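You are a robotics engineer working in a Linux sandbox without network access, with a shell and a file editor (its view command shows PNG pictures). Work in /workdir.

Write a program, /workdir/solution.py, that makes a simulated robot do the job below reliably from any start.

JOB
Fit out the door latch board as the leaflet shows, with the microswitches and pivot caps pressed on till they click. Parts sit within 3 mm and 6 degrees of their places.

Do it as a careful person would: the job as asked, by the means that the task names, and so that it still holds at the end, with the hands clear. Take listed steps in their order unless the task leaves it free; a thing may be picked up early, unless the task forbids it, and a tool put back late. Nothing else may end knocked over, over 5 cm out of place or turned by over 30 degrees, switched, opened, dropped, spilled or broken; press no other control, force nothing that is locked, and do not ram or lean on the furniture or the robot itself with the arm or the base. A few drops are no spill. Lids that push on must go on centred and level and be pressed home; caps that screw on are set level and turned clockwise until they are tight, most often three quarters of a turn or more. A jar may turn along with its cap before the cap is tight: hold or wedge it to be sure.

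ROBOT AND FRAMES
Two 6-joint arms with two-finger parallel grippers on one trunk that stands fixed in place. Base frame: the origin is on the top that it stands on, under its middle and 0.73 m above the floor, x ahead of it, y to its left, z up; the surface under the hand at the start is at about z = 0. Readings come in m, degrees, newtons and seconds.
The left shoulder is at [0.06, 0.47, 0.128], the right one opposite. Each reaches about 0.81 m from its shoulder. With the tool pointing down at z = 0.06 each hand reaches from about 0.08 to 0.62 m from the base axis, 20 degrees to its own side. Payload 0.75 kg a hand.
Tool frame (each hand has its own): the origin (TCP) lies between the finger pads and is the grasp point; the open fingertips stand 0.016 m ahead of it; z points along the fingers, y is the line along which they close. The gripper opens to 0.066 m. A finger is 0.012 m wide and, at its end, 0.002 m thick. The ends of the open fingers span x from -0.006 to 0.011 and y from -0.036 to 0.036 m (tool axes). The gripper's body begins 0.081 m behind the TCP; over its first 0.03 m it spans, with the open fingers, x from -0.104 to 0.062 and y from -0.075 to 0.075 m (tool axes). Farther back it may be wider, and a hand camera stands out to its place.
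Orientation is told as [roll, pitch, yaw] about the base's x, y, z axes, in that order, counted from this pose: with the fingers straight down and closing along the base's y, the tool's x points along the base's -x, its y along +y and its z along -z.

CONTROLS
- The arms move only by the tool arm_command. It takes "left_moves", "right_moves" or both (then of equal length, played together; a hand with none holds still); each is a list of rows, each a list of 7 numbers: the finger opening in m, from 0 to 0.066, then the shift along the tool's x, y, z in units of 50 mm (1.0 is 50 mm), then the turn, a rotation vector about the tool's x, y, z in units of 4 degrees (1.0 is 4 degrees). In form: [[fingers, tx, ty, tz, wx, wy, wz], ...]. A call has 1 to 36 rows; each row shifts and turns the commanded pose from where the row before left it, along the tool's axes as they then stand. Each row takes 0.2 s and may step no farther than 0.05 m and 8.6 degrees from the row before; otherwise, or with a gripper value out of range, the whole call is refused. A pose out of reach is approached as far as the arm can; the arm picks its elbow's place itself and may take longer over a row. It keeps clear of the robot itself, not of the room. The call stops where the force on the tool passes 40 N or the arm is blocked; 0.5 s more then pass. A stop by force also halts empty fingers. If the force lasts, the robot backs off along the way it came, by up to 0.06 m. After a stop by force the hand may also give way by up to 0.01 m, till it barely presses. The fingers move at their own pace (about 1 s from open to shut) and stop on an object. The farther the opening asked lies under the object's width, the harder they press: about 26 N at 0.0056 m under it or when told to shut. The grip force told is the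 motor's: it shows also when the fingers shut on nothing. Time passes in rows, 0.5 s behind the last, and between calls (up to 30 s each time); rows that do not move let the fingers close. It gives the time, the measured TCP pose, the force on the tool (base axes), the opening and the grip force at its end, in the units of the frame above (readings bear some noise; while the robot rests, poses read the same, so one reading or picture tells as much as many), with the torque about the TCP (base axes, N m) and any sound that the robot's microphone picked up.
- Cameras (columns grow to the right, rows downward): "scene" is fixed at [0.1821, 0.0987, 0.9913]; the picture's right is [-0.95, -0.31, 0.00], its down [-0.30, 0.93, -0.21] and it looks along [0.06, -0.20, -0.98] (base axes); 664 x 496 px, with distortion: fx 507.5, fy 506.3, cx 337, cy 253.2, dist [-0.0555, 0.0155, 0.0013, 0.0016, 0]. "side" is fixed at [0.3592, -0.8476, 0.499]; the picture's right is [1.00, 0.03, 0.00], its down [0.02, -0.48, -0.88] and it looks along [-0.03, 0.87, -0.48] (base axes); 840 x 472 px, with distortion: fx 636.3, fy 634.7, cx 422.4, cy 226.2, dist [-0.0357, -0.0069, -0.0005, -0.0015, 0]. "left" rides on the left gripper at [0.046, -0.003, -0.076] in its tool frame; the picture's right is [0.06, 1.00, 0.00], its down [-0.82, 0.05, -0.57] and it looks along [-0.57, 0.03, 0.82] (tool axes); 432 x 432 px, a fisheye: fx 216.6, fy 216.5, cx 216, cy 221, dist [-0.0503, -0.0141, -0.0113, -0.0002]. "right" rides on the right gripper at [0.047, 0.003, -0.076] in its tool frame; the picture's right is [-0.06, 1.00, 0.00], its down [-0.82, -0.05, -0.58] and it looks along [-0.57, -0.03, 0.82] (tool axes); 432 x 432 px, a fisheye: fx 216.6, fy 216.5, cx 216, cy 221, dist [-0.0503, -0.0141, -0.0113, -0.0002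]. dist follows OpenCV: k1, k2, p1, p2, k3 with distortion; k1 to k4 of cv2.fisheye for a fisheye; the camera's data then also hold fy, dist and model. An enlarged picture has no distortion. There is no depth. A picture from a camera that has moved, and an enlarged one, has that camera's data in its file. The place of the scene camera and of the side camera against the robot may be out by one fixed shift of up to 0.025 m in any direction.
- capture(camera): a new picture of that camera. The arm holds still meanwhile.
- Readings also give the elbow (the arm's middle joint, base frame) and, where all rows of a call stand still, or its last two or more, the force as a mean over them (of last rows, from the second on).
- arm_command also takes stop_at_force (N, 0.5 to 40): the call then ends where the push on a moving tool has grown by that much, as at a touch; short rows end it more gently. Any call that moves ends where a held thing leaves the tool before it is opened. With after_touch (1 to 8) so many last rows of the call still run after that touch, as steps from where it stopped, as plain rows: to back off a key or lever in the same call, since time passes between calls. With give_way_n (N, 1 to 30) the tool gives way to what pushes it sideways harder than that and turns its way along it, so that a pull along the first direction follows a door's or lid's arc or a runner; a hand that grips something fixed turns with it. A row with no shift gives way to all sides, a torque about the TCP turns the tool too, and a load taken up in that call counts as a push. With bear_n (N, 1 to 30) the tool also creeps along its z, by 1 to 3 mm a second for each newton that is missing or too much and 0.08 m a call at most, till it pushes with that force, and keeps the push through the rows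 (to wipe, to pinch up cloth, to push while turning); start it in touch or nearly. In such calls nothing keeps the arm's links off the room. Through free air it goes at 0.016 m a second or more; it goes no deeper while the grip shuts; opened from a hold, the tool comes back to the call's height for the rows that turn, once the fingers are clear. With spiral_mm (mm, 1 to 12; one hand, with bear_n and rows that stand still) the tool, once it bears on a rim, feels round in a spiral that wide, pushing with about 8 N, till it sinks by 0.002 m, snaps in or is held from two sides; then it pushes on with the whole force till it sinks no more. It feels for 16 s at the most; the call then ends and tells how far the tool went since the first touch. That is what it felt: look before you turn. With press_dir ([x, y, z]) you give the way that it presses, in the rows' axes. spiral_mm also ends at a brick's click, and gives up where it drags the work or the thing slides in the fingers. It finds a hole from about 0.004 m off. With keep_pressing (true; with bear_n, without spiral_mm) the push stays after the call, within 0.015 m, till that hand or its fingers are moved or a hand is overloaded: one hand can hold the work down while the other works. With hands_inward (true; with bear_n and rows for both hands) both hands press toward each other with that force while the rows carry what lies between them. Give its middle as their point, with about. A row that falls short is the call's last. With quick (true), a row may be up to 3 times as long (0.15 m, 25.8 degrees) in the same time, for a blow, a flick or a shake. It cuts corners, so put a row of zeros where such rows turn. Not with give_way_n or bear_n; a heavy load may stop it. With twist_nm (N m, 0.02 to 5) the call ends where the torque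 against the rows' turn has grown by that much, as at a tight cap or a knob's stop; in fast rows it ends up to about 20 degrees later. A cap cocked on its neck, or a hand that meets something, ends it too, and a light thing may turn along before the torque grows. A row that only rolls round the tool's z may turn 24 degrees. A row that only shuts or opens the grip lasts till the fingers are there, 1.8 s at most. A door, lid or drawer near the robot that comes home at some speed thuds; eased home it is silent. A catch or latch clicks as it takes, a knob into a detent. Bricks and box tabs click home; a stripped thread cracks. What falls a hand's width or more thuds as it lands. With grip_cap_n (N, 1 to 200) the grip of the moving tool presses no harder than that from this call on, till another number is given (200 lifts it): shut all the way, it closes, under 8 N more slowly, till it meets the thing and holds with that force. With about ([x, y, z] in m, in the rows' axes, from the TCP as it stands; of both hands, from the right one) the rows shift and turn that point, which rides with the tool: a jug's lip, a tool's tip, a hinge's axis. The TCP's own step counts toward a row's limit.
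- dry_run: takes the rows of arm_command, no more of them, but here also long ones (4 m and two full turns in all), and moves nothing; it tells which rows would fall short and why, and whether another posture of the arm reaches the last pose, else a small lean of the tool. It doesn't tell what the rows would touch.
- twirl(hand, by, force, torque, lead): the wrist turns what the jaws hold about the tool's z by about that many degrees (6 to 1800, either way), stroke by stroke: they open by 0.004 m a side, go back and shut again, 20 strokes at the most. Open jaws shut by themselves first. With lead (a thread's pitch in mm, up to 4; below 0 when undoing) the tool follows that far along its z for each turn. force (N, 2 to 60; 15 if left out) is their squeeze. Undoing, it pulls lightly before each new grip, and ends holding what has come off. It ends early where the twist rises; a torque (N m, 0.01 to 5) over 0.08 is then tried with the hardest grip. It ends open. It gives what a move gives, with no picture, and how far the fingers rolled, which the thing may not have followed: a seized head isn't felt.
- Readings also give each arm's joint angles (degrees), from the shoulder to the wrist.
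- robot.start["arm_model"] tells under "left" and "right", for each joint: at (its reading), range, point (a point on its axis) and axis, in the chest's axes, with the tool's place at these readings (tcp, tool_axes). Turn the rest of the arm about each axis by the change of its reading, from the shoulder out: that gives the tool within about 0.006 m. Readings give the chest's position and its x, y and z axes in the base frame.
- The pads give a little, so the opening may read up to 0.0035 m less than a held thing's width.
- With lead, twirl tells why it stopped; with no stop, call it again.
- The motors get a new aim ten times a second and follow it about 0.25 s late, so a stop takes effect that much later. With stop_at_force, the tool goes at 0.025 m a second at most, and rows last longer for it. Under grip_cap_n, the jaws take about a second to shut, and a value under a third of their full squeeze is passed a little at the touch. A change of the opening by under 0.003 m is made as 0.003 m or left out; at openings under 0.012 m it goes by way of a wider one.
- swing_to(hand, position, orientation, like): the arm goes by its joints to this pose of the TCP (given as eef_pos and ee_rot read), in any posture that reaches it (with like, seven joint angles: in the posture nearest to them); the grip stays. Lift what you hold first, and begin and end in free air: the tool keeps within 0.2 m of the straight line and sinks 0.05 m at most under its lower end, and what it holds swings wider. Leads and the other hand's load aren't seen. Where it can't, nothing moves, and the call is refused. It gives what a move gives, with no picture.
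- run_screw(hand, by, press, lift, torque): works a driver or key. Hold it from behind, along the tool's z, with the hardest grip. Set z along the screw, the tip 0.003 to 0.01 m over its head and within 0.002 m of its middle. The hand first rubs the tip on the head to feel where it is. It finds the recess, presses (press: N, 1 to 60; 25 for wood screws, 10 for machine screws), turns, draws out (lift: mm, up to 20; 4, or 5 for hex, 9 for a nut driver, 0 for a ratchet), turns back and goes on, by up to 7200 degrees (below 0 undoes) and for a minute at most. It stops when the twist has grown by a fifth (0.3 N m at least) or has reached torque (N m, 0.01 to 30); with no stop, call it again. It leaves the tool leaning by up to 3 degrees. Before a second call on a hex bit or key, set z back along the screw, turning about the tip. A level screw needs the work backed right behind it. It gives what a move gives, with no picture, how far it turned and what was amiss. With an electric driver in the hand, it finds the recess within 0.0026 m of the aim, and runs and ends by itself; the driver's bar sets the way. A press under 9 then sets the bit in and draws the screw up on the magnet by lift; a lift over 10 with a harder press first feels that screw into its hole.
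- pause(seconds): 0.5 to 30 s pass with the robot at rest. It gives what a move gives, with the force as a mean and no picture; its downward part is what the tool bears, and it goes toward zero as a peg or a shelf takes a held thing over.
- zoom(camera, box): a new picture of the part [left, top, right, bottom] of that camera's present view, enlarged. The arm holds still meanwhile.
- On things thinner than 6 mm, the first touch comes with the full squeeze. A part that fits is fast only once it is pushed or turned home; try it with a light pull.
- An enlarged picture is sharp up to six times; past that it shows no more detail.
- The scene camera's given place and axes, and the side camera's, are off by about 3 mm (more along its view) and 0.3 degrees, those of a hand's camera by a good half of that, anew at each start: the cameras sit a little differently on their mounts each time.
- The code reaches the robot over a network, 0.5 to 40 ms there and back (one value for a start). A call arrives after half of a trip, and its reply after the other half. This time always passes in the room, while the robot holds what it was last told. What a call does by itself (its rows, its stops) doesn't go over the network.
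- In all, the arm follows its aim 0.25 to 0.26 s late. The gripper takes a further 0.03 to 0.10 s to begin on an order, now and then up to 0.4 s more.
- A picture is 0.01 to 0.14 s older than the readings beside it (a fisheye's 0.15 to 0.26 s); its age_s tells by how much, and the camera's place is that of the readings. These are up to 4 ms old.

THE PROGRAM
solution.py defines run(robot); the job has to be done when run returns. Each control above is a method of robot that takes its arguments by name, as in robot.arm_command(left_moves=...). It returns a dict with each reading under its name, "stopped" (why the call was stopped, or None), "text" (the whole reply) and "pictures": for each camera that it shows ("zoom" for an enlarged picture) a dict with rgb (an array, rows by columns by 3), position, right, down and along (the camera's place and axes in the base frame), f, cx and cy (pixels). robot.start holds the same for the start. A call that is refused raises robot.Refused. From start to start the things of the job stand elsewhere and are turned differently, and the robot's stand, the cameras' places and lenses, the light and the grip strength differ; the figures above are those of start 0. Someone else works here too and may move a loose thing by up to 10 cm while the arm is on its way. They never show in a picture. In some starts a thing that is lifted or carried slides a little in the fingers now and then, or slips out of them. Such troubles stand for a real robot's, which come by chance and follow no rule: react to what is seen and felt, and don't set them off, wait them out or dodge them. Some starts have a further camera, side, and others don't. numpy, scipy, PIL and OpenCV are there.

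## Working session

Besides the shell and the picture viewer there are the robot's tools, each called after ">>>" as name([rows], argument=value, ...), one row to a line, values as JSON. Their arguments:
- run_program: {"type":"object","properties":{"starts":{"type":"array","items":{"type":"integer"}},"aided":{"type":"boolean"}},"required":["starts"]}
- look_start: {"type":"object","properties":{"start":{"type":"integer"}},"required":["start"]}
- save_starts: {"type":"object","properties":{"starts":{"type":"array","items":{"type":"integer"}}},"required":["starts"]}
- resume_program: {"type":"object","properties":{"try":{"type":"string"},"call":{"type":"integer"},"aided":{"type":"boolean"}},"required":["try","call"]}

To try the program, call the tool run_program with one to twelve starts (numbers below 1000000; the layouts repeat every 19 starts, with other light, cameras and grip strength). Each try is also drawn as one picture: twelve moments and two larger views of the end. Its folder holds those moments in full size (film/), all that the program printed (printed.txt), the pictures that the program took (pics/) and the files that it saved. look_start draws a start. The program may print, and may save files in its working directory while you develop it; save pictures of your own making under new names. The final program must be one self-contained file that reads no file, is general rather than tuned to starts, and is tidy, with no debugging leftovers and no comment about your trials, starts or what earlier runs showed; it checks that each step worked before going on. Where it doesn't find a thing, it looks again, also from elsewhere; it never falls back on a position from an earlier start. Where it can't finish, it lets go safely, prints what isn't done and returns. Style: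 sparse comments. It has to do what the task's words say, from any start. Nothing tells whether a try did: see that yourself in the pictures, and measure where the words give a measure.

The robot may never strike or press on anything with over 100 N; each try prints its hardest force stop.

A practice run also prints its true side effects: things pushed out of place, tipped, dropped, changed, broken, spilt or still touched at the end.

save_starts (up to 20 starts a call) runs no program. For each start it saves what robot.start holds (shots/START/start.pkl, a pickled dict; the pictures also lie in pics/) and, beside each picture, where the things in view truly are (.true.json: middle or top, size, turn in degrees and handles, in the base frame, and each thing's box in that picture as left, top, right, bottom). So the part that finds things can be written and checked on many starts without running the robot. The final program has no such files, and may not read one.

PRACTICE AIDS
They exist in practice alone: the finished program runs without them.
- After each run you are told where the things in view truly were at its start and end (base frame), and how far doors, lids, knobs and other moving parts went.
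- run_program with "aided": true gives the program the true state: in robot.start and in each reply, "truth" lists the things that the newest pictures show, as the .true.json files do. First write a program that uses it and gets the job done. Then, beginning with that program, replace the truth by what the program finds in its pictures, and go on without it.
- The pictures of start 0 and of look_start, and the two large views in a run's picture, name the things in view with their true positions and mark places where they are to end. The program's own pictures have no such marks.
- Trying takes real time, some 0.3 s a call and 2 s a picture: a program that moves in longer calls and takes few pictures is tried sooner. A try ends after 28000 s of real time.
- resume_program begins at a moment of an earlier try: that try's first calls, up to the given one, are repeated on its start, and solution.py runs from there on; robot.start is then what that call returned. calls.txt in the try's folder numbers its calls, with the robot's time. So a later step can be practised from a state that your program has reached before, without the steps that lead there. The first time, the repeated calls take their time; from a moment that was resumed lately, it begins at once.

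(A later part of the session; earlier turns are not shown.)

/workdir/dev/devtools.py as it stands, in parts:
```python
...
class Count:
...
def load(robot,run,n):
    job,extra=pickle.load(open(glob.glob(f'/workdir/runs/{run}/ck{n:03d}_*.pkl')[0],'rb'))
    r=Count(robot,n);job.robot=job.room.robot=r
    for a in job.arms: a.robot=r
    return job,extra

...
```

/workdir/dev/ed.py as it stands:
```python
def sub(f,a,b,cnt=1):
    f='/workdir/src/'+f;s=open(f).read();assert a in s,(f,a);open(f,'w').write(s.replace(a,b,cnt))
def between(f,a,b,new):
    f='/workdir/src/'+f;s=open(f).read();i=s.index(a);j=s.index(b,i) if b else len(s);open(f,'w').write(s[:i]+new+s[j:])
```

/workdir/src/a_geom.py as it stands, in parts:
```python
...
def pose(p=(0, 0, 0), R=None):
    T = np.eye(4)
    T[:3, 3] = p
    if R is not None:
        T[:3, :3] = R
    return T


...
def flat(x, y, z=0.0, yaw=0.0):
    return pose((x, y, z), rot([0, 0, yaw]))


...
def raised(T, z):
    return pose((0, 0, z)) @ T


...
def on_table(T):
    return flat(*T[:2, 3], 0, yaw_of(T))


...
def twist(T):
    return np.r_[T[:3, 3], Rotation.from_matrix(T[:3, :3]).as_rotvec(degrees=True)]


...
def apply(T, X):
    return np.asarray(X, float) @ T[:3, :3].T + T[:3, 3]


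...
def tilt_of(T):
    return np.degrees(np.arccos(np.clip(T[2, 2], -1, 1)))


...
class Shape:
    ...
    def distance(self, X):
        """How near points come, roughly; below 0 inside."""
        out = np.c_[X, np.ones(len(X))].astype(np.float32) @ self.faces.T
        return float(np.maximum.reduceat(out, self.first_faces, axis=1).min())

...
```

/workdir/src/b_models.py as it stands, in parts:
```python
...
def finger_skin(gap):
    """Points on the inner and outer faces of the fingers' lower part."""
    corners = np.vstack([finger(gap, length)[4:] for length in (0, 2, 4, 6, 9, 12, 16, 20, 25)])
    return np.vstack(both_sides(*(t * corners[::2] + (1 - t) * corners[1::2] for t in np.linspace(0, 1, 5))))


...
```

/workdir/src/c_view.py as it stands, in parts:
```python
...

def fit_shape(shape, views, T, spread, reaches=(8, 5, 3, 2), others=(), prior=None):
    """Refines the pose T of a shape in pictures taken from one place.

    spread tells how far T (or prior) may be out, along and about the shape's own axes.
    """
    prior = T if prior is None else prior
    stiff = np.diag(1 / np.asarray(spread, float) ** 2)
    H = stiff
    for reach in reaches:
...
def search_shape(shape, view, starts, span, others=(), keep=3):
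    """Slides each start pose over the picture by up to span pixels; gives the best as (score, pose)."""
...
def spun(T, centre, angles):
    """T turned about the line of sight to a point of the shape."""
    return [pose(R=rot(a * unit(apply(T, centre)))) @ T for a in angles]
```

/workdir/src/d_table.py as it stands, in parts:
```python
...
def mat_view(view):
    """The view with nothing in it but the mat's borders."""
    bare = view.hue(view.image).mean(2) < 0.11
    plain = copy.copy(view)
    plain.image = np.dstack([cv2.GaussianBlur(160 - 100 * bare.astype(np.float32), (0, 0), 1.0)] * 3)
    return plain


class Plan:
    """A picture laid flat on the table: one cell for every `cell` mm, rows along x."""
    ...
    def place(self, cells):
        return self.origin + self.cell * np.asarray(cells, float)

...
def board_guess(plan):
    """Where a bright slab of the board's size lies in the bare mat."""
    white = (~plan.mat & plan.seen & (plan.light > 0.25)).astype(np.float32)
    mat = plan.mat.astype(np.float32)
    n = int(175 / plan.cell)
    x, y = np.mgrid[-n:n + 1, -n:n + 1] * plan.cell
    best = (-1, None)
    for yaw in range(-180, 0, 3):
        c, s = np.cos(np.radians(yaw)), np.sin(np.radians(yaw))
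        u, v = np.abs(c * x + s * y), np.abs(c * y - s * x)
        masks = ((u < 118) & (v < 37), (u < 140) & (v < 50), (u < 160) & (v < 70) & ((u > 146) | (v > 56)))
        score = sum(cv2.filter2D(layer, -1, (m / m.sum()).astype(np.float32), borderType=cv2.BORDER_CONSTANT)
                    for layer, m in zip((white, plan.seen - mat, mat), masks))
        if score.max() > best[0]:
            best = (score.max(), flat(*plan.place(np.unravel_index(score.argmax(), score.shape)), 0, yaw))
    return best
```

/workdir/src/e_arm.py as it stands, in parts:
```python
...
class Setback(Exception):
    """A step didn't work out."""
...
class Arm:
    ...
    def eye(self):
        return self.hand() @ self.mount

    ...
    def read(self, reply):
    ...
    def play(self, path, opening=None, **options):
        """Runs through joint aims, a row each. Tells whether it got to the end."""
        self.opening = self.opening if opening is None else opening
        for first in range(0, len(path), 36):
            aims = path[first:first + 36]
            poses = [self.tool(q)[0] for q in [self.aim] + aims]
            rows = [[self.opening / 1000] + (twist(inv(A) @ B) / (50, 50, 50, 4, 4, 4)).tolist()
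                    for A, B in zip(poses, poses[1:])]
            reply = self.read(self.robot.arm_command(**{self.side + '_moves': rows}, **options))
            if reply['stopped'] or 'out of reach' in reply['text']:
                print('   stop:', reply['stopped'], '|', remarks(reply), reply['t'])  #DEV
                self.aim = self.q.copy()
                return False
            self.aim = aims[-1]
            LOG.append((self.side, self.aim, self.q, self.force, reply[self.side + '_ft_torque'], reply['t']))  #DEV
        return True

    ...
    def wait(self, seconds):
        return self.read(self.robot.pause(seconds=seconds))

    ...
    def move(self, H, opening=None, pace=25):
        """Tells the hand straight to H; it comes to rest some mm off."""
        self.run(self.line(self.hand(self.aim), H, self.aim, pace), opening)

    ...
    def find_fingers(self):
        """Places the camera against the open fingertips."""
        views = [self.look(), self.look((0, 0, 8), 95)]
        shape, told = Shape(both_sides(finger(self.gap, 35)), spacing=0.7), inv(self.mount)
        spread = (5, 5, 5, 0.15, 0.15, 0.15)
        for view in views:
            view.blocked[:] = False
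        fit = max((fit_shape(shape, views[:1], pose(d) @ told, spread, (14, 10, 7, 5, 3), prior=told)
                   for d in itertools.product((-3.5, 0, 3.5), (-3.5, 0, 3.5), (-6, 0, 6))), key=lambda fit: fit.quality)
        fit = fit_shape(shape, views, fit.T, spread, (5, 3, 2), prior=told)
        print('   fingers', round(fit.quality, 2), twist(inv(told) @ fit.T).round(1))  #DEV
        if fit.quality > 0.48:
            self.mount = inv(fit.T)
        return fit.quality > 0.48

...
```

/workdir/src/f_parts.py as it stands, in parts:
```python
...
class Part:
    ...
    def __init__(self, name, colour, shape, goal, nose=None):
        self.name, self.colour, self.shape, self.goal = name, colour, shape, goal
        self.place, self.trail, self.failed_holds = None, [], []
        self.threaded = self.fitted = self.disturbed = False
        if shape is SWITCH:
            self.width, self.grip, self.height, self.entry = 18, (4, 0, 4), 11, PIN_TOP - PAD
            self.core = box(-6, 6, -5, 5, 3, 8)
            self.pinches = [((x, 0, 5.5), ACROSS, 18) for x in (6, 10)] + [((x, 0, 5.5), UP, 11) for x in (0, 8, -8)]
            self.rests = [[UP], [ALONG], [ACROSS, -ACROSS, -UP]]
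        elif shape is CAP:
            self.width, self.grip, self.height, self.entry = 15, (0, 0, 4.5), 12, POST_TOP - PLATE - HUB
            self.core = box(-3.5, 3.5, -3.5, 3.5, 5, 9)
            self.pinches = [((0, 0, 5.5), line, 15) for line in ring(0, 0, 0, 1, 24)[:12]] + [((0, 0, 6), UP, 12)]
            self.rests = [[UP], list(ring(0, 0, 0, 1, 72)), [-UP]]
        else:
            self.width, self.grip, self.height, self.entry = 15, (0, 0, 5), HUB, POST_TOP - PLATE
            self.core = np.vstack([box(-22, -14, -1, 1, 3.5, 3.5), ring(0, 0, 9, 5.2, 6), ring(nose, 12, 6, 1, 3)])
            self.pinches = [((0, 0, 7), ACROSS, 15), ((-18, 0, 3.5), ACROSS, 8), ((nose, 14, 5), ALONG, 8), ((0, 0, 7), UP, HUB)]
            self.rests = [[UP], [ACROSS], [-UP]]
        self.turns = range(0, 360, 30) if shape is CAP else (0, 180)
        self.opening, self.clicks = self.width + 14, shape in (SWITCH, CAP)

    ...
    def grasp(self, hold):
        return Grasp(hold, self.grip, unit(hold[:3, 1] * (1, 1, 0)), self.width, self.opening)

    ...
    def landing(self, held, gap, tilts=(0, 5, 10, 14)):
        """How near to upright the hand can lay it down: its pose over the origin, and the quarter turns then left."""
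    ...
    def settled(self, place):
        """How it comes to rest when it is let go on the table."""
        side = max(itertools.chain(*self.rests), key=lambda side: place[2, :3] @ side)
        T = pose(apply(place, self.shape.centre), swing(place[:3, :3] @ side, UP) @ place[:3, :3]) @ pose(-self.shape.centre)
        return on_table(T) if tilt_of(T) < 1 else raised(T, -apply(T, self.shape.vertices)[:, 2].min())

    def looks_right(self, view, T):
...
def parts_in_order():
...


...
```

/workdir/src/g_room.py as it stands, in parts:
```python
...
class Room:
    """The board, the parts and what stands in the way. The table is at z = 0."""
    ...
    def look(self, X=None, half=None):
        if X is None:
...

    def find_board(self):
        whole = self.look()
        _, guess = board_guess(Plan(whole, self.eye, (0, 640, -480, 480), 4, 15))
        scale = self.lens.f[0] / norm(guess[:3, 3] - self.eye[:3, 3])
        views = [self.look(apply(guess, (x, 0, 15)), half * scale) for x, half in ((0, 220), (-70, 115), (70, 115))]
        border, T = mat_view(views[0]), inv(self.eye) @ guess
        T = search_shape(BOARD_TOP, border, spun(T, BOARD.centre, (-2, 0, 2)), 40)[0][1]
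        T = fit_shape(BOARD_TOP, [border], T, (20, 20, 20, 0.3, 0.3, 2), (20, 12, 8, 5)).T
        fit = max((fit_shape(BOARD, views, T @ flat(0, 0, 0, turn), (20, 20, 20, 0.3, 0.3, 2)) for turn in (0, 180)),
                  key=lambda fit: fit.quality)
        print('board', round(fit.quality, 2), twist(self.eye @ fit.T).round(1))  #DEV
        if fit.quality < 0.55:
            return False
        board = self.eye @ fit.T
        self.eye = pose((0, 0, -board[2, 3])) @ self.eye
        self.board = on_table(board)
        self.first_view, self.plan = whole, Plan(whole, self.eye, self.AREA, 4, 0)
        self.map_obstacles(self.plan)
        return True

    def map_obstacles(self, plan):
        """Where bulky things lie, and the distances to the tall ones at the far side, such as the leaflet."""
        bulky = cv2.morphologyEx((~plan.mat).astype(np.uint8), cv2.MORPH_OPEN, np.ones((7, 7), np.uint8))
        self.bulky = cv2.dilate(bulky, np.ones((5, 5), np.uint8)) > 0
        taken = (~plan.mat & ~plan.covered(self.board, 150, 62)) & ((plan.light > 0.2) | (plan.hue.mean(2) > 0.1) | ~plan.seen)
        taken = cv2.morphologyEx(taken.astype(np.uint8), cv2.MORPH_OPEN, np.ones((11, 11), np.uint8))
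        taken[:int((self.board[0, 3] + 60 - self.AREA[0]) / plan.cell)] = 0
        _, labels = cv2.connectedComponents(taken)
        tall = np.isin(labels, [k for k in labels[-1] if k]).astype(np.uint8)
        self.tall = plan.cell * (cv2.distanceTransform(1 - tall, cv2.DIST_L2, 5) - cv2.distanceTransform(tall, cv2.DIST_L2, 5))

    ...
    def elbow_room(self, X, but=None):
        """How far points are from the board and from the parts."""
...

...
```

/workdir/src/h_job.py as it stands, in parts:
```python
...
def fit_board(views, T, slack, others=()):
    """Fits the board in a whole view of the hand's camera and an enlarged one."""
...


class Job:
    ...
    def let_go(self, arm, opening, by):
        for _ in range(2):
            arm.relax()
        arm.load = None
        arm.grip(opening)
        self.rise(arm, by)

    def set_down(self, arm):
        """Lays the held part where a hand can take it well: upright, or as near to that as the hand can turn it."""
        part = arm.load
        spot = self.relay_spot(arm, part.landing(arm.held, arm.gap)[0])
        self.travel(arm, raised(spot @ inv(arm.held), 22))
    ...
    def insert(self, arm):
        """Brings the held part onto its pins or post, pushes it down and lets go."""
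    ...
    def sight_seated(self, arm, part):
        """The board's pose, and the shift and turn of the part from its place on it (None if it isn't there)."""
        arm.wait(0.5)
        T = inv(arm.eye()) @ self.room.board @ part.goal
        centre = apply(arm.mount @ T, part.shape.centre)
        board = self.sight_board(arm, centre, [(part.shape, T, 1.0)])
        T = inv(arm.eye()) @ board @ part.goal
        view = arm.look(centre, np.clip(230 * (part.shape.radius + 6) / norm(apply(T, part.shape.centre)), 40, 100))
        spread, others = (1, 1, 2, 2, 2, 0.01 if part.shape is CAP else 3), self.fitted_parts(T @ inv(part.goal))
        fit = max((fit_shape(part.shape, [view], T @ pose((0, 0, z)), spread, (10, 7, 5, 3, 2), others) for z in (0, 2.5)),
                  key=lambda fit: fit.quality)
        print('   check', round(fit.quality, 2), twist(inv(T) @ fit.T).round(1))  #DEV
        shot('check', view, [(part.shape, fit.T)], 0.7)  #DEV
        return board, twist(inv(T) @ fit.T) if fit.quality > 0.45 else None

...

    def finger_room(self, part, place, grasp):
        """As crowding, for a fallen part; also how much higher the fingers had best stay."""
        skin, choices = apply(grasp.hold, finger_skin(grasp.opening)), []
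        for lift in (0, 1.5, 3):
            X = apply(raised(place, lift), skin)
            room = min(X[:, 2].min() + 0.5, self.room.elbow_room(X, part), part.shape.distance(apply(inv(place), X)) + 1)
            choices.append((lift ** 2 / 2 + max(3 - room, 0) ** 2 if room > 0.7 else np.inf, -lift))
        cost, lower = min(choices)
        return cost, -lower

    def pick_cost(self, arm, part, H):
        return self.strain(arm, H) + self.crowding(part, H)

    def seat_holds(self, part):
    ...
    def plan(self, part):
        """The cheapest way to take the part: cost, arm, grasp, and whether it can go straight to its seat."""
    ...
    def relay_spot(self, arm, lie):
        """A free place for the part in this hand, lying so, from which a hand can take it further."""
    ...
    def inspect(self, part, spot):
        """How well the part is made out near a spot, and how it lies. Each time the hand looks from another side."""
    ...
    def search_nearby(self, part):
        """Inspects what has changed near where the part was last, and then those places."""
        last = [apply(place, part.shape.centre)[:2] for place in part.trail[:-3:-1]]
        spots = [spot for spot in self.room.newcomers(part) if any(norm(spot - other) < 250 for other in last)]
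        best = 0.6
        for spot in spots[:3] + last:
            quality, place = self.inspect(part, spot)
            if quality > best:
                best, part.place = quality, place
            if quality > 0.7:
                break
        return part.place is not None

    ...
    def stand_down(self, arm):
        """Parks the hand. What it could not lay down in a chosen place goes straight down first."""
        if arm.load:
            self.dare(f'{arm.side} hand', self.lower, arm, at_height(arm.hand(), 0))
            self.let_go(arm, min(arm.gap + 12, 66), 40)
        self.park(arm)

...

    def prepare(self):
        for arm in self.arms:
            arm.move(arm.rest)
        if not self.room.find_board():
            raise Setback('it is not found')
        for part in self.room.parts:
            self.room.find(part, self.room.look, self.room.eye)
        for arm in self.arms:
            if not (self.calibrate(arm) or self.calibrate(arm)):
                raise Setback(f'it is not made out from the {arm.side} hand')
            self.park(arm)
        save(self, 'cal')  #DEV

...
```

View /workdir/v/m.png

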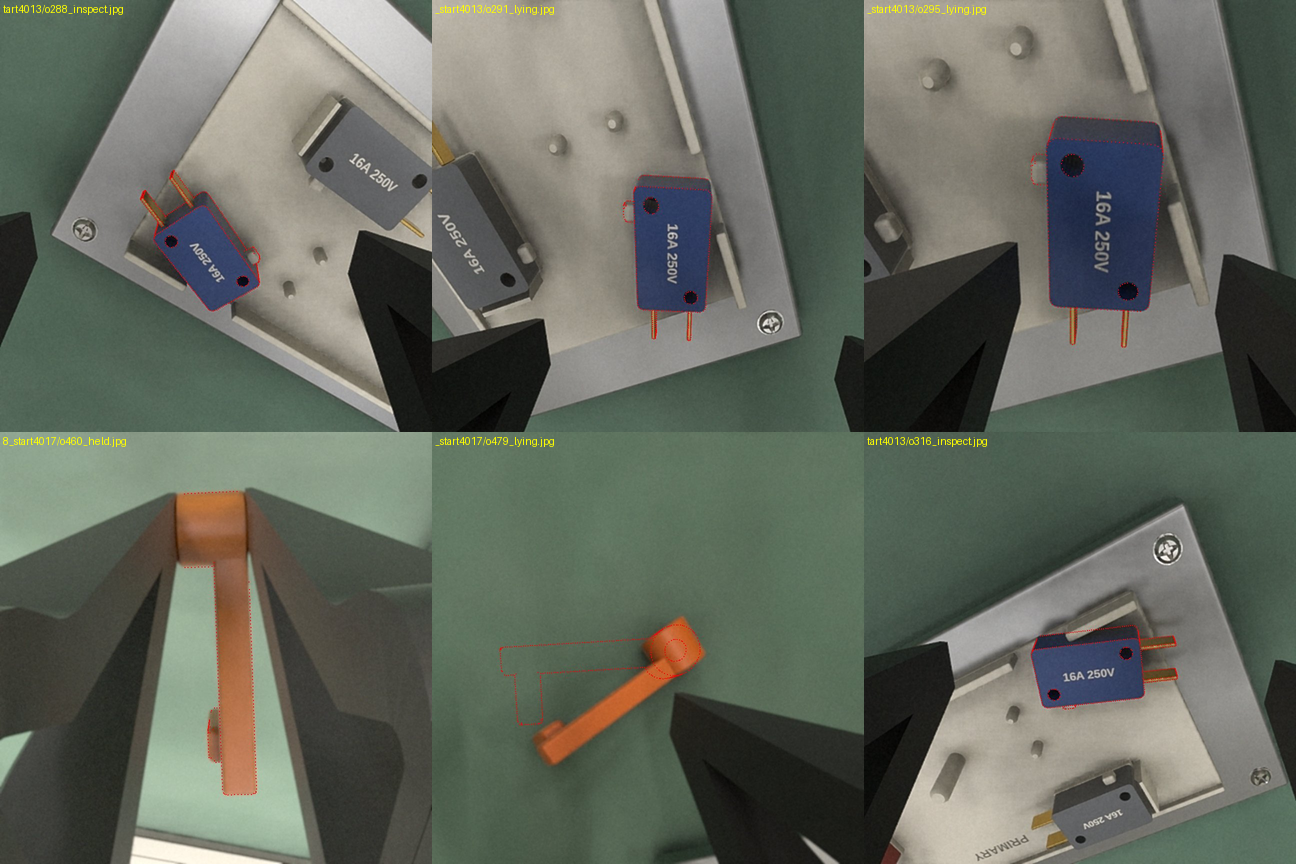

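```bash
cd /workdir/dev; python - <<'E'
from ed import *
F='f_parts.py';H='h_job.py';E_='e_arm.py'
sub(E_,"self.opening = self.opening if opening is None else opening","self.opening = self.opening if opening is None else min(opening, 66)")
sub(H,"self.let_go(arm, min(arm.gap + 12, 66), 40)","self.let_go(arm, arm.gap + 12, 40)")
sub(F,"self.pinches = [((0, 0, 7), ACROSS, 15), ((-18, 0, 3.5), ACROSS, 8), ((nose, 14, 5), ALONG, 8), ((0, 0, 7), UP, HUB)]",
"""self.pinches = [((0, 0, 7), ACROSS, 15), ((0, 0, 7), UP, HUB), ((0, 0, 13), ALONG, 15),
                            ((-18, 0, 3.5), ACROSS, 8), ((nose, 14, 5), ALONG, 8)]""")
sub(F,'''        side = max(itertools.chain(*self.rests), key=lambda side: place[2, :3] @ side)
''','''        side = max(itertools.chain(*self.rests), key=lambda side: place[2, :3] @ side)
        if place[2, :3] @ side < 0.85:
            return place
''')
between(H,'    def finger_room(self','    def pick_cost','''    def finger_room(self, part, place, grasp):
        """As crowding, for a fallen part and with the fingers' way in; also how much higher they had best stay."""
        skin = apply(grasp.hold, finger_skin(grasp.opening))
        way_in = apply(grasp.hold, np.vstack([finger_skin(gap)[::2] for gap in np.arange(grasp.width, grasp.opening, 4)]))
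        choices = []
        for lift in (0, 1.5, 3, 4):
            X = apply(raised(place, lift), skin)
            room = min(X[:, 2].min() + 0.5, self.room.elbow_room(X, part), part.shape.distance(apply(inv(place), X)) + 1)
            if room > 0.7 and self.room.elbow_room(apply(raised(place, lift), way_in), part) > 0.2:
                choices.append((lift ** 2 / 2 + max(3 - room, 0) ** 2, lift))
        return min(choices, default=(np.inf, 0))

''')
E
cat > t37.py <<'E'
from devtools import *
import time
def fresh(f):
    job,_=pickle.load(open(f,'rb'));job.room.taken=[]
    for p,q in zip(job.room.parts,parts_in_order()): p.pinches,p.rests,p.core,p.failed_holds=q.pinches,q.rests,q.core,[]
    return job
def chain(job,part):
    for stage in range(5):
        t=time.time();cost,arm,grasp,direct=job.plan(part)
        if direct or not np.isfinite(cost): print('   end',cost,direct,'%.1fs'%(time.time()-t));break
        arm.load,arm.held=part,inv(grasp.hold)
        lie,left=part.landing(arm.held,grasp.width-1);t1=time.time()
        try: spot=job.relay_spot(arm,lie)
        except Setback as e: print(e);break
        print('   tilt %.0f cost %.1f %s lean %.0f -> left %d at'%(tilt_of(part.place),cost,arm.side,tilt_of(part.place@grasp.hold),left),grasp.middle,spot[:2,3].round(),'%.1fs %.1fs'%(t1-t,time.time()-t1))
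        part.place=part.settled(spot);arm.load=None
if __name__=='__main__':
    job=fresh('/workdir/runs/028_start4013/ck302_setback.pkl');chain(job,job.room.parts[2])
    job=fresh('/workdir/runs/028_start4017/ck422_setback.pkl')
    for k,R in ((3,rot([-90,0,0])),(4,rot([-90,0,0])),(3,rot([0,0,-17])@np.eye(3)),):
        part=job.room.parts[k]
        T=pose(R=rot([-90,0,0])@rot([0,0,15 if k==3 else -25]));T=raised(T,-apply(T,part.shape.vertices)[:,2].min())
        was=part.place;part.place=job.room.board@flat(199,55,0,20)@T;print(part.name);chain(job,part);part.place=was
E
OMP_NUM_THREADS=1 python t37.py
```

```text
   tilt 1 cost 7.9 left lean 12 -> left 0 at (10, 0, 5.5) [165.   2.] 5.9s 0.1s
   end 0.0 True 0.0s
orange latch lever
   tilt 90 cost 60.6 right lean 0 -> left 3 at (0, 0, 7) [ 421. -277.] 0.2s 6.9s
   tilt 90 cost 5.7 right lean 50 -> left 0 at (0, 0, 13) [ 384. -202.] 0.2s 0.1s
   end 0.0 True 0.0s
yellow latch lever
   tilt 90 cost 8.7 right lean 40 -> left 0 at (0, 0, 13) [248. -73.] 0.3s 0.1s
   end 0.0 True 0.0s
orange latch lever
   tilt 90 cost 60.6 right lean 0 -> left 3 at (0, 0, 7) [ 421. -277.] 0.2s 7.0s
   tilt 90 cost 5.7 right lean 50 -> left 0 at (0, 0, 13) [ 384. -202.] 0.2s 0.1s
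   end 0.0 True 0.0s
```

```bash
cd /workdir/dev; python - <<'E'
from ed import *
G='g_room.py';H='h_job.py';D='d_table.py'
between(G,'    def find_board(self','    def map_obstacles','''    def find_board(self, look, eye):
        """The board's pose, or None, as seen by a camera that stands at eye."""
        whole = look()
        guess = board_guess(Plan(whole, eye, (0, 640, -480, 480), 4, 15))
        scale, tilt = whole.f[0] / norm(guess[:3, 3] - eye[:3, 3]), 4 if whole.fisheye else 0.3
        views = [whole] if whole.fisheye else [look(apply(guess, (x, 0, 15)), half * scale)
                                               for x, half in ((0, 220), (-70, 115), (70, 115))]
        border, T, spread = mat_view(views[0]), inv(eye) @ guess, (20, 20, 20, tilt, tilt, 2)
        T = next((T for _, T in search_shape(BOARD_TOP, border, spun(T, BOARD.centre, (-2, 0, 2)), 40)), T)
        T = fit_shape(BOARD_TOP, [border], T, spread, (20, 12, 8, 5)).T
        fit = best_of(fit_shape(BOARD, views, T @ flat(0, 0, 0, turn), spread) for turn in (0, 180))
        print('board', round(fit.quality, 2), twist(eye @ fit.T).round(1))  #DEV
        return eye @ fit.T if fit.quality > 0.55 else None

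    def survey(self, board):
        self.board, self.first_view = on_table(board), self.look()
        self.plan = Plan(self.first_view, self.eye, self.AREA, 4, 0)
        self.map_obstacles(self.plan)

''')
sub(D,"            best = (score.max(), flat(*plan.place(np.unravel_index(score.argmax(), score.shape)), 0, yaw))\n    return best","            best = (score.max(), flat(*plan.place(np.unravel_index(score.argmax(), score.shape)), 0, yaw))\n    return best[1]")
sub('c_view.py','''def fit_shape(''','''def best_of(fits):
    return max(fits, key=lambda fit: fit.quality)


def fit_shape(''')
sub(H,'''    def prepare(self):
        for arm in self.arms:
            arm.move(arm.rest)
        if not self.room.find_board():
            raise Setback('it is not found')
''','''    def locate_board(self):
        """Looks for the board from above, then from the hands."""
        board = self.room.find_board(self.room.look, self.room.eye)
        if board is not None:
            self.room.eye = raised(self.room.eye, -board[2, 3])
            return board
        for arm, yaw in itertools.product(self.arms, (20, 50, -10)):
            arm.move(flat(210, 0.3 * arm.pivots[0, 1], 200, -yaw * np.sign(arm.pivots[0, 1])))
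            arm.wait(0.5)
            board = self.room.find_board(arm.look_about, arm.eye())
            arm.move(arm.rest)
            if board is not None:
                return board
        raise Setback('it is not found')

    def prepare(self):
        for arm in self.arms:
            arm.move(arm.rest)
        self.room.survey(self.locate_board())
''')
E
grep -n "key=lambda fit: fit.quality" ../src/*.py | cut -c1-220
cat > board_fb.py <<'E'
import sys,contextlib; sys.path.insert(0,'/workdir/dev')
from devtools import *
def run(robot):
    r=Count(robot);job=Job(r)
    fb=Room.find_board
    Room.find_board=lambda s,look,eye:(print('scene:',twist(fb(s,look,eye)).round(1)) if look==s.look else fb(s,look,eye))
    with open('out.txt','w',buffering=1) as f, contextlib.redirect_stdout(f):
        try:
            job.prepare()
            for part in job.room.parts[:2]: job.fit(part)
            print('FITTED',sum(p.fitted for p in job.room.parts))
        finally: Room.find_board=fb
E
cp board_fb.py ../solution.py
```

```text
../src/c_view.py:118:    return max(fits, key=lambda fit: fit.quality)
../src/e_arm.py:200:                   for d in itertools.product((-3.5, 0, 3.5), (-3.5, 0, 3.5), (-6, 0, 6))), key=lambda fit: fit.quality)
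../src/f_parts.py:161:    return max(fits, key=lambda fit: fit.quality, default=Fit(starts[0]))
../src/h_job.py:91:            fit = max((fit_board(views, T, 3) for T in (told, rough)), key=lambda fit: fit.quality)
../src/h_job.py:126:            fit = max((fit_shape(part.shape, [view], T, spread, (10, 7, 5, 3, 2)) for T in starts), key=lambda fit: fit.quality)
../src/h_job.py:307:                  key=lambda fit: fit.quality)
```

>>> run_program(starts=[4021,4022,4023], aided=true)

```text
start 4021: the program ran to its end; ended at 733 s after 492 calls; force stops 0; side effects: none; picture: runs/029_start4021/film.png
truly, at the start (base frame, m): orange latch lever middle [0.141, -0.077, 0.007], turned -157.0 degrees; yellow latch lever middle [0.444, 0.067, 0.007], turned 59.0 degrees; grey microswitch middle [0.152, 0.263, 0.006], turned -98.0 degrees; red microswitch middle [0.38, 0.001, 0.006], turned 3.0 degrees; blue microswitch middle [0.42, -0.063, 0.006], turned 36.0 degrees; pivot cap middle [0.206, 0.087, 0.006], turned 99.0 degrees; pivot cap middle [0.47, -0.157, 0.006], turned 165.0 degrees; fan wheel middle [0.324, 0.381, 0.024], turned -90.0 degrees; terminal cover middle [0.209, 0.39, 0.007], turned -90.0 degrees; leaflet middle [0.61, 0.024, 0.133], turned -91.0 degrees; orange thrust collar middle [0.209, 0.445, 0.004], turned -90.0 degrees; diode carton middle [0.589, -0.34, 0.025], turned -99.0 degrees; thumb nut middle [0.339, 0.48, 0.01], turned -90.0 degrees; fuse carton middle [0.589, 0.34, 0.018], turned -84.0 degrees; blue spacer middle [0.209, 0.49, 0.01], turned -90.0 degrees; gold bearing strap middle [0.274, 0.51, 0.006], turned -95.0 degrees
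truly, at the end (base frame, m): orange latch lever middle [0.142, -0.077, 0.007], turned -156.0 degrees; yellow latch lever middle [0.444, 0.067, 0.007], turned 59.0 degrees; grey microswitch middle [0.328, 0.093, 0.025], turned -90.0 degrees; red microswitch middle [0.31, 0.007, 0.025], turned -90.0 degrees; blue microswitch middle [0.42, -0.063, 0.006], turned 36.0 degrees; pivot cap middle [0.206, 0.087, 0.006], turned 99.0 degrees; pivot cap middle [0.47, -0.157, 0.006], turned 165.0 degrees; terminal cover middle [0.209, 0.39, 0.007], turned -90.0 degrees; orange thrust collar middle [0.209, 0.445, 0.004], turned -90.0 degrees; blue spacer middle [0.209, 0.49, 0.01], turned -90.0 degrees; fan wheel middle [0.324, 0.381, 0.024], turned -90.0 degrees; gold bearing strap middle [0.274, 0.51, 0.006], turned -95.0 degrees; thumb nut middle [0.339, 0.48, 0.01], turned -90.0 degrees; leaflet middle [0.61, 0.024, 0.133], turned -91.0 degrees; thumb nut middle [0.339, 0.535, 0.01], turned -90.0 degrees; fan bracket middle [0.304, 0.66, 0.049], turned -90.0 degrees

start 4022: the program ran to its end; ended at 316 s after 251 calls; force stops 0; side effects: none; picture: runs/029_start4022/film.png
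truly, at the start (base frame, m): orange latch lever middle [0.294, -0.226, 0.007], turned -53.0 degrees; yellow latch lever middle [0.198, 0.004, 0.007], turned -118.0 degrees; grey microswitch middle [0.175, 0.245, 0.006], turned 85.0 degrees; red microswitch middle [0.36, -0.337, 0.006], turned -83.0 degrees; blue microswitch middle [0.356, 0.154, 0.006], turned 69.0 degrees; pivot cap middle [0.416, -0.226, 0.006], turned -113.0 degrees; pivot cap middle [0.27, -0.023, 0.006], turned -112.0 degrees; fan wheel middle [0.374, 0.331, 0.024], turned -90.0 degrees; terminal cover middle [0.259, 0.34, 0.007], turned -90.0 degrees; orange thrust collar middle [0.259, 0.395, 0.004], turned -90.0 degrees; thumb nut middle [0.389, 0.43, 0.01], turned -90.0 degrees; blue spacer middle [0.259, 0.44, 0.01], turned -90.0 degrees; gold bearing strap middle [0.324, 0.46, 0.006], turned -95.0 degrees; thumb nut middle [0.389, 0.485, 0.01], turned -90.0 degrees; blue spacer middle [0.259, 0.485, 0.01], turned -90.0 degrees; fuse carton middle [0.639, 0.29, 0.018], turned -84.0 degrees
truly, at the end (base frame, m): orange latch lever middle [0.294, -0.226, 0.007], turned -53.0 degrees; yellow latch lever middle [0.198, 0.004, 0.007], turned -118.0 degrees; grey microswitch middle [0.379, 0.043, 0.025], turned -90.0 degrees; red microswitch middle [0.36, -0.044, 0.025], turned -90.0 degrees; blue microswitch middle [0.356, 0.154, 0.006], turned 69.0 degrees; pivot cap middle [0.416, -0.226, 0.006], turned -113.0 degrees; pivot cap middle [0.27, -0.023, 0.006], turned -112.0 degrees; blue spacer middle [0.259, 0.44, 0.01], turned -90.0 degrees; blue spacer middle [0.259, 0.485, 0.01], turned -90.0 degrees; orange thrust collar middle [0.259, 0.395, 0.004], turned -90.0 degrees; terminal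 cover middle [0.259, 0.34, 0.007], turned -90.0 degrees; gold bearing strap middle [0.324, 0.46, 0.006], turned -95.0 degrees; leaflet middle [0.656, -0.047, 0.133], turned -88.0 degrees; fan wheel middle [0.374, 0.331, 0.024], turned -90.0 degrees; thumb nut middle [0.389, 0.43, 0.01], turned -90.0 degrees; thumb nut middle [0.389, 0.485, 0.01], turned -90.0 degrees

start 4023: the program ran to its end; ended at 218 s after 216 calls; force stops 0; side effects: none; picture: runs/029_start4023/film.png
truly, at the start (base frame, m): orange latch lever middle [0.294, -0.206, 0.007], turned 117.0 degrees; yellow latch lever middle [0.485, -0.046, 0.007], turned -71.0 degrees; grey microswitch middle [0.237, 0.172, 0.006], turned -102.0 degrees; red microswitch middle [0.448, 0.076, 0.006], turned -47.0 degrees; blue microswitch middle [0.219, 0.0, 0.006], turned -105.0 degrees; pivot cap middle [0.356, -0.219, 0.006], turned -15.0 degrees; pivot cap middle [0.418, -0.178, 0.006], turned 143.0 degrees; leaflet middle [0.651, 0.019, 0.133], turned -85.0 degrees; fan wheel middle [0.374, 0.381, 0.024], turned -90.0 degrees; terminal cover middle [0.259, 0.39, 0.007], turned -90.0 degrees; orange thrust collar middle [0.259, 0.445, 0.004], turned -90.0 degrees; fuse carton middle [0.639, 0.34, 0.018], turned -84.0 degrees; thumb nut middle [0.389, 0.48, 0.01], turned -90.0 degrees
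truly, at the end (base frame, m): orange latch lever middle [0.294, -0.206, 0.007], turned 117.0 degrees; yellow latch lever middle [0.485, -0.046, 0.007], turned -71.0 degrees; grey microswitch middle [0.378, 0.093, 0.025], turned -90.0 degrees; red microswitch middle [0.36, 0.007, 0.025], turned -90.0 degrees; blue microswitch middle [0.219, 0.0, 0.006], turned -105.0 degrees; pivot cap middle [0.356, -0.219, 0.006], turned -15.0 degrees; pivot cap middle [0.418, -0.178, 0.006], turned 143.0 degrees; leaflet middle [0.651, 0.019, 0.133], turned -85.0 degrees; fan wheel middle [0.374, 0.381, 0.024], turned -90.0 degrees; terminal cover middle [0.259, 0.39, 0.007], turned -90.0 degrees; new mica cover middle [0.389, -0.735, 0.006], turned -86.0 degrees; fuse carton middle [0.639, 0.34, 0.018], turned -84.0 degrees; diode carton middle [0.639, -0.34, 0.025], turned -99.0 degrees
```

```bash
cd /workdir; for s in 4021 4022 4023; do echo == $s; grep -E "^board|^scene|trim|^[a-z].*: |^[a-z].*tilt|inspect|FITTED" runs/029_start$s/out.txt | cut -c1-150; done; grep -E "lying|find grey|find red|^grey|^red|held|thread" runs/029_start4021/out.txt | cut -c1-140 | head -60
```

```text
== 4021
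board 0.82 [301.8   5.8  -2.9   0.    0.3 -89.9]
scene: [301.8   5.8  -2.9   0.    0.3 -89.9]
board 0.52 [323.5  72.8   0.6   1.7  -0.  -89.5]
board 0.72 [328.3  36.8  -8.9   5.4  -1.1 -88. ]
   trim [-0.5  9.3 -0.  -2.5 -0.9  0.6  2.5 -2.2 -2.2 -0.5  0.1 -0.1 -0.2  0.1 -0. ] [0.4 0.5 0.3 0.3 0.6 0.4] [0.81 0.83 0.83 0.8  0.86 0.8 ]
   trim [30.9 12.6 -0.4  2.3 -0.1 -0.3 -2.6 -0.   0.  -0.4  0.1 -0.1 -0.1 -0.   0. ] [0.3 0.3 0.5 0.4 0.3 0.7] [0.76 0.8  0.79 0.8  0.79 0.73]
grey microswitch [-218. -176.    6.] tilt 0 left direct 0.0 lean 0 aside 0 pinch (4, 0, 4) 18 32
grey microswitch: it is not where it was
grey microswitch [-218. -176.    6.] tilt 0 left direct 0.0 lean 0 aside 0 pinch (4, 0, 4) 18 32
grey microswitch: it is not where it was
   inspect [145. 248.] 0.5 449 tilt 19 [-235. -161.   16.] True
   inspect [145. 248.] 0.54 458 tilt 19 [-241. -157.    2.] True
grey microswitch [-218. -176.    6.] tilt 0 left direct 0.0 lean 0 aside 0 pinch (4, 0, 4) 18 32
grey microswitch: it is not where it was
   inspect [145. 248.] 0.56 366 tilt 32 [-240. -155.    0.] True
   inspect [145. 248.] 0.57 426 tilt 111 [-233. -161.   15.] True
grey microswitch [-218. -176.    6.] tilt 0 left direct 0.0 lean 0 aside 0 pinch (4, 0, 4) 18 32
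grey microswitch: it is not where it was
   inspect [145. 248.] 0.52 459 tilt 36 [-235. -158.    7.] True
   inspect [145. 248.] 0.51 174 tilt 105 [-236. -161.    5.] True
grey microswitch [-218. -176.    6.] tilt 0 left direct 0.0 lean 0 aside 0 pinch (4, 0, 4) 18 32
grey microswitch: it is not where it was
   inspect [145. 248.] 0.54 219 tilt 107 [-233. -157.    5.] True
   inspect [145. 248.] 0.58 424 tilt 111 [-233. -163.   21.] True
grey microswitch [-218. -176.    5.] tilt 0 left direct 0.0 lean 0 aside 0 pinch (4, 0, 4) 18 32
grey microswitch: it is not where it was
   inspect [145. 248.] 0.51 422 tilt 51 [-235. -159.    6.] True
   inspect [145. 248.] 0.61 219 tilt 95 [-235. -160.    5.] True
grey microswitch [-218. -176.    6.] tilt 0 left direct 0.0 lean 0 aside 0 pinch (4, 0, 4) 18 32
grey microswitch: it is not where it was
   inspect [145. 248.] 0.54 424 tilt 107 [-232. -156.    1.] True
   inspect [145. 248.] 0.5 442 tilt 159 [-233. -160.   18.] True
grey microswitch [-218. -176.    6.] tilt 0 left direct 0.0 lean 0 aside 0 pinch (4, 0, 4) 18 32
grey microswitch: it is not where it was
   inspect [145. 248.] 0.49 422 tilt 53 [-235. -159.    5.] True
   inspect [145. 248.] 0.6 226 tilt 96 [-233. -161.    3.] True
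grey microswitch [-218. -176.    6.] tilt 0 left direct 0.0 lean 0 aside 0 pinch (4, 0, 4) 18 32
grey microswitch: it is not where it was
   inspect [145. 248.] 0.54 424 tilt 114 [-235. -162.   15.] True
   inspect [145. 248.] 0.5 423 tilt 143 [-234. -155.   10.] True
grey microswitch [-218. -176.    6.] tilt 0 left direct 0.0 lean 0 aside 0 pinch (4, 0, 4) 18 32
grey microswitch: it is not where it was
   inspect [145. 248.] 0.48 406 tilt 53 [-234. -159.    6.] True
   inspect [145. 248.] 0.85 304 tilt 8 [-243. -156.    4.] True
grey microswitch [-244. -156.    6.] tilt 0 left direct 0.0 lean 0 aside 0 pinch (4, 0, 4) 18 32
red microswitch [19. 71.  6.] tilt 0 right relay 12.2 lean 6 aside -3 pinch (4, 0, 4) 18 32
red microswitch: the hand does not get down to its place
   inspect [ 327. -215.] 0.32 327 tilt 91 [230.   2.  21.] False
   inspect [154. -71.] 0.33 289 tilt 79 [  92. -163.    5.] False
   inspect [ 360. -181.] 0.81 398 tilt 9 [219.  24.   5.] True
red microswitch [218.  25.   6.] tilt 0 right direct 0.0 lean 0 aside 0 pinch (4, 0, 4) 18 32
FITTED 2
== 4022
board 0.88 [352.7 -58.    7.5  -0.3  -0.5 -89.9]
scene: [352.7 -58.    7.5  -0.3  -0.5 -89.9]
board 0.44 [605.   23.2  -1.8  -0.3   1.4  93.4]
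board 0.74 [362.9 -30.8   0.4   2.1  -1.2 -89.3]
   trim [ 1.5 -3.8  0.8 -0.7 -0.5  0.5  0.7  0.3 -0.8 -0.1 -0.   0.2 -0.1 -0.2 -0. ] [0.5 0.5 0.3 0.2 0.4 1.2] [0.74 0.83 0.81 0.79 0.79 0.8 ]
   trim [ 0.2 -8.7 -0.  -0.9 -0.2 -0.3  5.2 -2.   0.1 -0.1  0.   0.1 -0.  -0.1 -0. ] [0.4 0.4 0.2 0.1 0.1 0.4] [0.86 0.85 0.86 0.89 0.87 0.83]
grey microswitch [-251. -191.    6.] tilt 0 left direct 0.0 lean 0 aside 0 pinch (4, 0, 4) 18 32
grey microswitch: it is not where it was
grey microswitch [-251. -191.    6.] tilt 0 left direct 0.0 lean 0 aside 0 pinch (4, 0, 4) 18 32
grey microswitch: it is not where it was
   inspect [169. 218.] 0.72 315 tilt 109 [-264. -211.    5.] True
   inspect [169. 218.] 0.9 435 tilt 1 [-276. -184.    6.] True
grey microswitch [-276. -184.    6.] tilt 0 left direct 0.0 lean 0 aside 0 pinch (4, 0, 4) 18 32
red microswitch [336. -10.   6.] tilt 0 right direct 0.0 lean 0 aside 0 pinch (4, 0, 4) 18 32
red microswitch: it is not where it was
red microswitch [336. -10.   5.] tilt 0 right direct 0.0 lean 0 aside 0 pinch (4, 0, 4) 18 32
red microswitch: it is not where it was
   inspect [ 372. -551.] 0.0 0 tilt 34 [467. -24. 150.] False
   inspect [ 357. -367.] 0.96 432 tilt 1 [308.   1.   8.] True
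red microswitch [308.   1.   6.] tilt 0 right direct 0.0 lean 0 aside 0 pinch (4, 0, 4) 18 32
FITTED 2
== 4023
board 0.94 [370.4  31.5   0.1  -0.1   0.  -89.9]
scene: [370.4  31.5   0.1  -0.1   0.  -89.9]
board 0.79 [374.4  23.6  -2.4   4.   -2.  -90.6]
   trim [19.3  8.   0.2 -0.7 -0.6  0.1  3.6  0.2 -1.  -0.2  0.1  0.1 -0.1 -0.1 -0. ] [0.4 0.4 0.2 0.2 0.4 0.3] [0.85 0.91 0.86 0.85 0.91 0.87]
   trim [15.   2.9  0.2 -1.6 -0.4  0.2  3.3  1.1 -2.1 -0.3  0.1  0.   0.1 -0.2  0. ] [0.4 0.2 0.3 0.3 0.3 0.4] [0.79 0.83 0.8  0.85 0.84 0.8 ]
grey microswitch [-158. -128.    6.] tilt 0 left direct 0.0 lean 0 aside 0 pinch (4, 0, 4) 18 32
red microswitch [-64.  84.   6.] tilt 0 left direct 0.0 lean 0 aside 0 pinch (4, 0, 4) 18 32
FITTED 2
   find grey microswitch [146. 252.] 0.93 True [-1. -4.]
   find red microswitch [202. 376.] 0.32 True [-0.  9.]
   find red microswitch [570. 356.] 0.44 True [  2. -17.]
   find red microswitch [152. -82.] 0.3 False [-8. -4.]
   find red microswitch [114. -94.] 0.32 False [8. 3.]
   find red microswitch [574. 306.] 0.51 True [-2.  9.]
   find red microswitch [ 664. -506.] 0.45 True [ 6. 11.]
   find red microswitch [202. 430.] 0.28 False [ 5. 20.]
   find red microswitch [ 668. -444.] 0.53 False [ -9. -10.]
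grey microswitch [-218. -176.    6.] tilt 0 left direct 0.0 lean 0 aside 0 pinch (4, 0, 4) 18 32
   lying 0.0 [   1.7   -0.9   -0.     0.    -0.  -179.1]
grey microswitch: it is not where it was
   find grey microswitch [146. 252.] 0.94 True [-1. -4.]
grey microswitch [-218. -176.    6.] tilt 0 left direct 0.0 lean 0 aside 0 pinch (4, 0, 4) 18 32
   lying 0.0 [   1.9    0.8   -0.1    0.    -0.  -179. ]
grey microswitch: it is not where it was
   find grey microswitch [146. 252.] 0.93 True [-1. -4.]
grey microswitch [-218. -176.    6.] tilt 0 left direct 0.0 lean 0 aside 0 pinch (4, 0, 4) 18 32
   lying 0.0 [   1.9    1.3   -0.     0.     0.  -179.1]
grey microswitch: it is not where it was
   find grey microswitch [146. 252.] 0.92 True [-1. -4.]
grey microswitch [-218. -176.    6.] tilt 0 left direct 0.0 lean 0 aside 0 pinch (4, 0, 4) 18 32
   lying 0.0 [   1.9   -0.3   -0.3    0.    -0.  -178.4]
grey microswitch: it is not where it was
   find grey microswitch [146. 252.] 0.92 True [-1. -4.]
grey microswitch [-218. -176.    6.] tilt 0 left direct 0.0 lean 0 aside 0 pinch (4, 0, 4) 18 32
   lying 0.0 [   1.5   -0.1   -0.2    0.     0.  -179. ]
grey microswitch: it is not where it was
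   find grey microswitch [146. 252.] 0.92 True [-1. -4.]
grey microswitch [-218. -176.    5.] tilt 0 left direct 0.0 lean 0 aside 0 pinch (4, 0, 4) 18 32
   lying 0.0 [   2.     0.5    0.     0.    -0.  -178.9]
grey microswitch: it is not where it was
   find grey microswitch [146. 252.] 0.92 True [-1. -4.]
grey microswitch [-218. -176.    6.] tilt 0 left direct 0.0 lean 0 aside 0 pinch (4, 0, 4) 18 32
   lying 0.0 [   1.9    1.     0.1    0.     0.  -178.9]
grey microswitch: it is not where it was
   find grey microswitch [146. 252.] 0.93 True [-1. -4.]
grey microswitch [-218. -176.    6.] tilt 0 left direct 0.0 lean 0 aside 0 pinch (4, 0, 4) 18 32
   lying 0.0 [   2.1    1.5    0.     0.    -0.  -178.7]
grey microswitch: it is not where it was
   find grey microswitch [146. 252.] 0.92 True [-1. -4.]
grey microswitch [-218. -176.    6.] tilt 0 left direct 0.0 lean 0 aside 0 pinch (4, 0, 4) 18 32
   lying 0.0 [   2.2    4.3   -0.     0.    -0.  -178.7]
grey microswitch: it is not where it was
   find grey microswitch [146. 252.] 0.92 True [-1. -4.]
grey microswitch [-218. -176.    6.] tilt 0 left direct 0.0 lean 0 aside 0 pinch (4, 0, 4) 18 32
   lying 0.0 [   2.5    4.7   -0.1   -0.    -0.  -178.9]
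grey microswitch: it is not where it was
grey microswitch [-244. -156.    6.] tilt 0 left direct 0.0 lean 0 aside 0 pinch (4, 0, 4) 18 32
   lying 0.95 [ 0.2  0.   0.2 -0.  -0.  -0. ]
   lying 0.92 [ 0.2 -0.2 -0.2 -0.   0.  -0.1]
   held 0.85 [-0.2  0.   0.1 -0.2  0.3 -0.7] gap 16.6
   held 0.84 [ 0.2  0.2 -0.4  0.7 -0.3  0.2] gap 16.6
   thread (3.2 1.4 21.2 F2)(0.9 -0.7 16.9 F2)(-1.6 -0.5 12.8 F2)(-1.3 0.0 7.2 F0)(0.1 1.3 4.7 F2)(0.1 0.7 2.1 F1)(-0.5 -0.4 0.8 F2)(-0.1 0.0
   find red microswitch [202. 376.] 0.34 False [4. 0.]
   find red microswitch [570. 356.] 0.45 True [  2. -17.]
   find red microswitch [114. -94.] 0.3 True [8. 3.]
   find red microswitch [152. -82.] 0.31 False [-10. -11.]
   find red microswitch [574. 306.] 0.49 True [-3.  9.]
   find red microswitch [ 664. -506.] 0.45 True [ 6. 12.]
```

```bash
cd /workdir/dev; python - <<'E'
from ed import *
G='g_room.py';H='h_job.py';F='f_parts.py';E_='e_arm.py'
sub(G,"    def find_board(self, look, eye):","    def find_board(self, look, eye, area=(0, 640, -480, 480)):")
sub(G,"Plan(whole, eye, (0, 640, -480, 480), 4, 15)","Plan(whole, eye, area, 4, 15)")
between(H,'    def locate_board(self','    def prepare(self','''    def board_from_hands(self):
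        for arm, yaw in itertools.product(self.arms, (50, 20, -10)):
            arm.move(flat(210, 0.3 * arm.pivots[0, 1], 200, -yaw * np.sign(arm.pivots[0, 1])))
            arm.wait(0.5)
            board = self.room.find_board(arm.look_about, arm.eye())
            arm.move(arm.rest)
            if board is not None:
                return board
        raise Setback('it is not found')

    def locate_board(self):
        """Looks for the board from above; failing that from the hands, and from above again where they saw it."""
        room = self.room
        board = room.find_board(room.look, room.eye)
        if board is None:
            rough = self.board_from_hands()
            board = room.find_board(room.look, room.eye, np.repeat(rough[:2, 3], 2) + (-120, 120, -200, 200))
            if board is None:
                return rough
        room.eye = raised(room.eye, -board[2, 3])
        return board

''')
sub(H,'''            quality, place = self.inspect(part, spot)
            if quality > best:
                best, part.place = quality, place
            if quality > 0.7:
                break
''','''            for _ in range(2):
                quality, place = self.inspect(part, spot)
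                if quality > best:
                    best, part.place = quality, place
                if not 0.4 < quality < 0.78:
                    break
                spot = apply(place, part.shape.centre)[:2]
            if best > 0.7:
                break
''')
sub(E_,'''        fit = max((fit_shape(shape, views[:1], pose(d) @ told, spread, (14, 10, 7, 5, 3), prior=told)
                   for d in itertools.product((-3.5, 0, 3.5), (-3.5, 0, 3.5), (-6, 0, 6))), key=lambda fit: fit.quality)''',
'''        fit = best_of(fit_shape(shape, views[:1], pose(d) @ told, spread, (14, 10, 7, 5, 3), prior=told)
                      for d in itertools.product((-3.5, 0, 3.5), (-3.5, 0, 3.5), (-6, 0, 6)))''')
sub(F,"return max(fits, key=lambda fit: fit.quality, default=Fit(starts[0]))","return best_of(fits + [Fit(starts[0])])")
sub(H,"fit = max((fit_board(views, T, 3) for T in (told, rough)), key=lambda fit: fit.quality)","fit = best_of(fit_board(views, T, 3) for T in (told, rough))")
sub(H,"fit = max((fit_shape(part.shape, [view], T, spread, (10, 7, 5, 3, 2)) for T in starts), key=lambda fit: fit.quality)","fit = best_of(fit_shape(part.shape, [view], T, spread, (10, 7, 5, 3, 2)) for T in starts)")
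sub(H,'''        fit = max((fit_shape(part.shape, [view], T @ pose((0, 0, z)), spread, (10, 7, 5, 3, 2), others) for z in (0, 2.5)),
                  key=lambda fit: fit.quality)''','''        fit = best_of(fit_shape(part.shape, [view], T @ pose((0, 0, z)), spread, (10, 7, 5, 3, 2), others) for z in (0, 2.5))''')
E
python - <<'E'
s=open('/workdir/dev/board_fb.py').read()
s=s.replace("lambda s,look,eye:(print('scene:',twist(fb(s,look,eye)).round(1)) if look==s.look else fb(s,look,eye))","lambda s,look,eye,*a:(print('scene:',twist(fb(s,look,eye)).round(1)) if look==s.look and not a else fb(s,look,eye,*a))").replace("parts[:2]","parts[:1]")
open('/workdir/dev/board_fb.py','w').write(s)
E
cp board_fb.py ../solution.py
```

```text
(no output)
```

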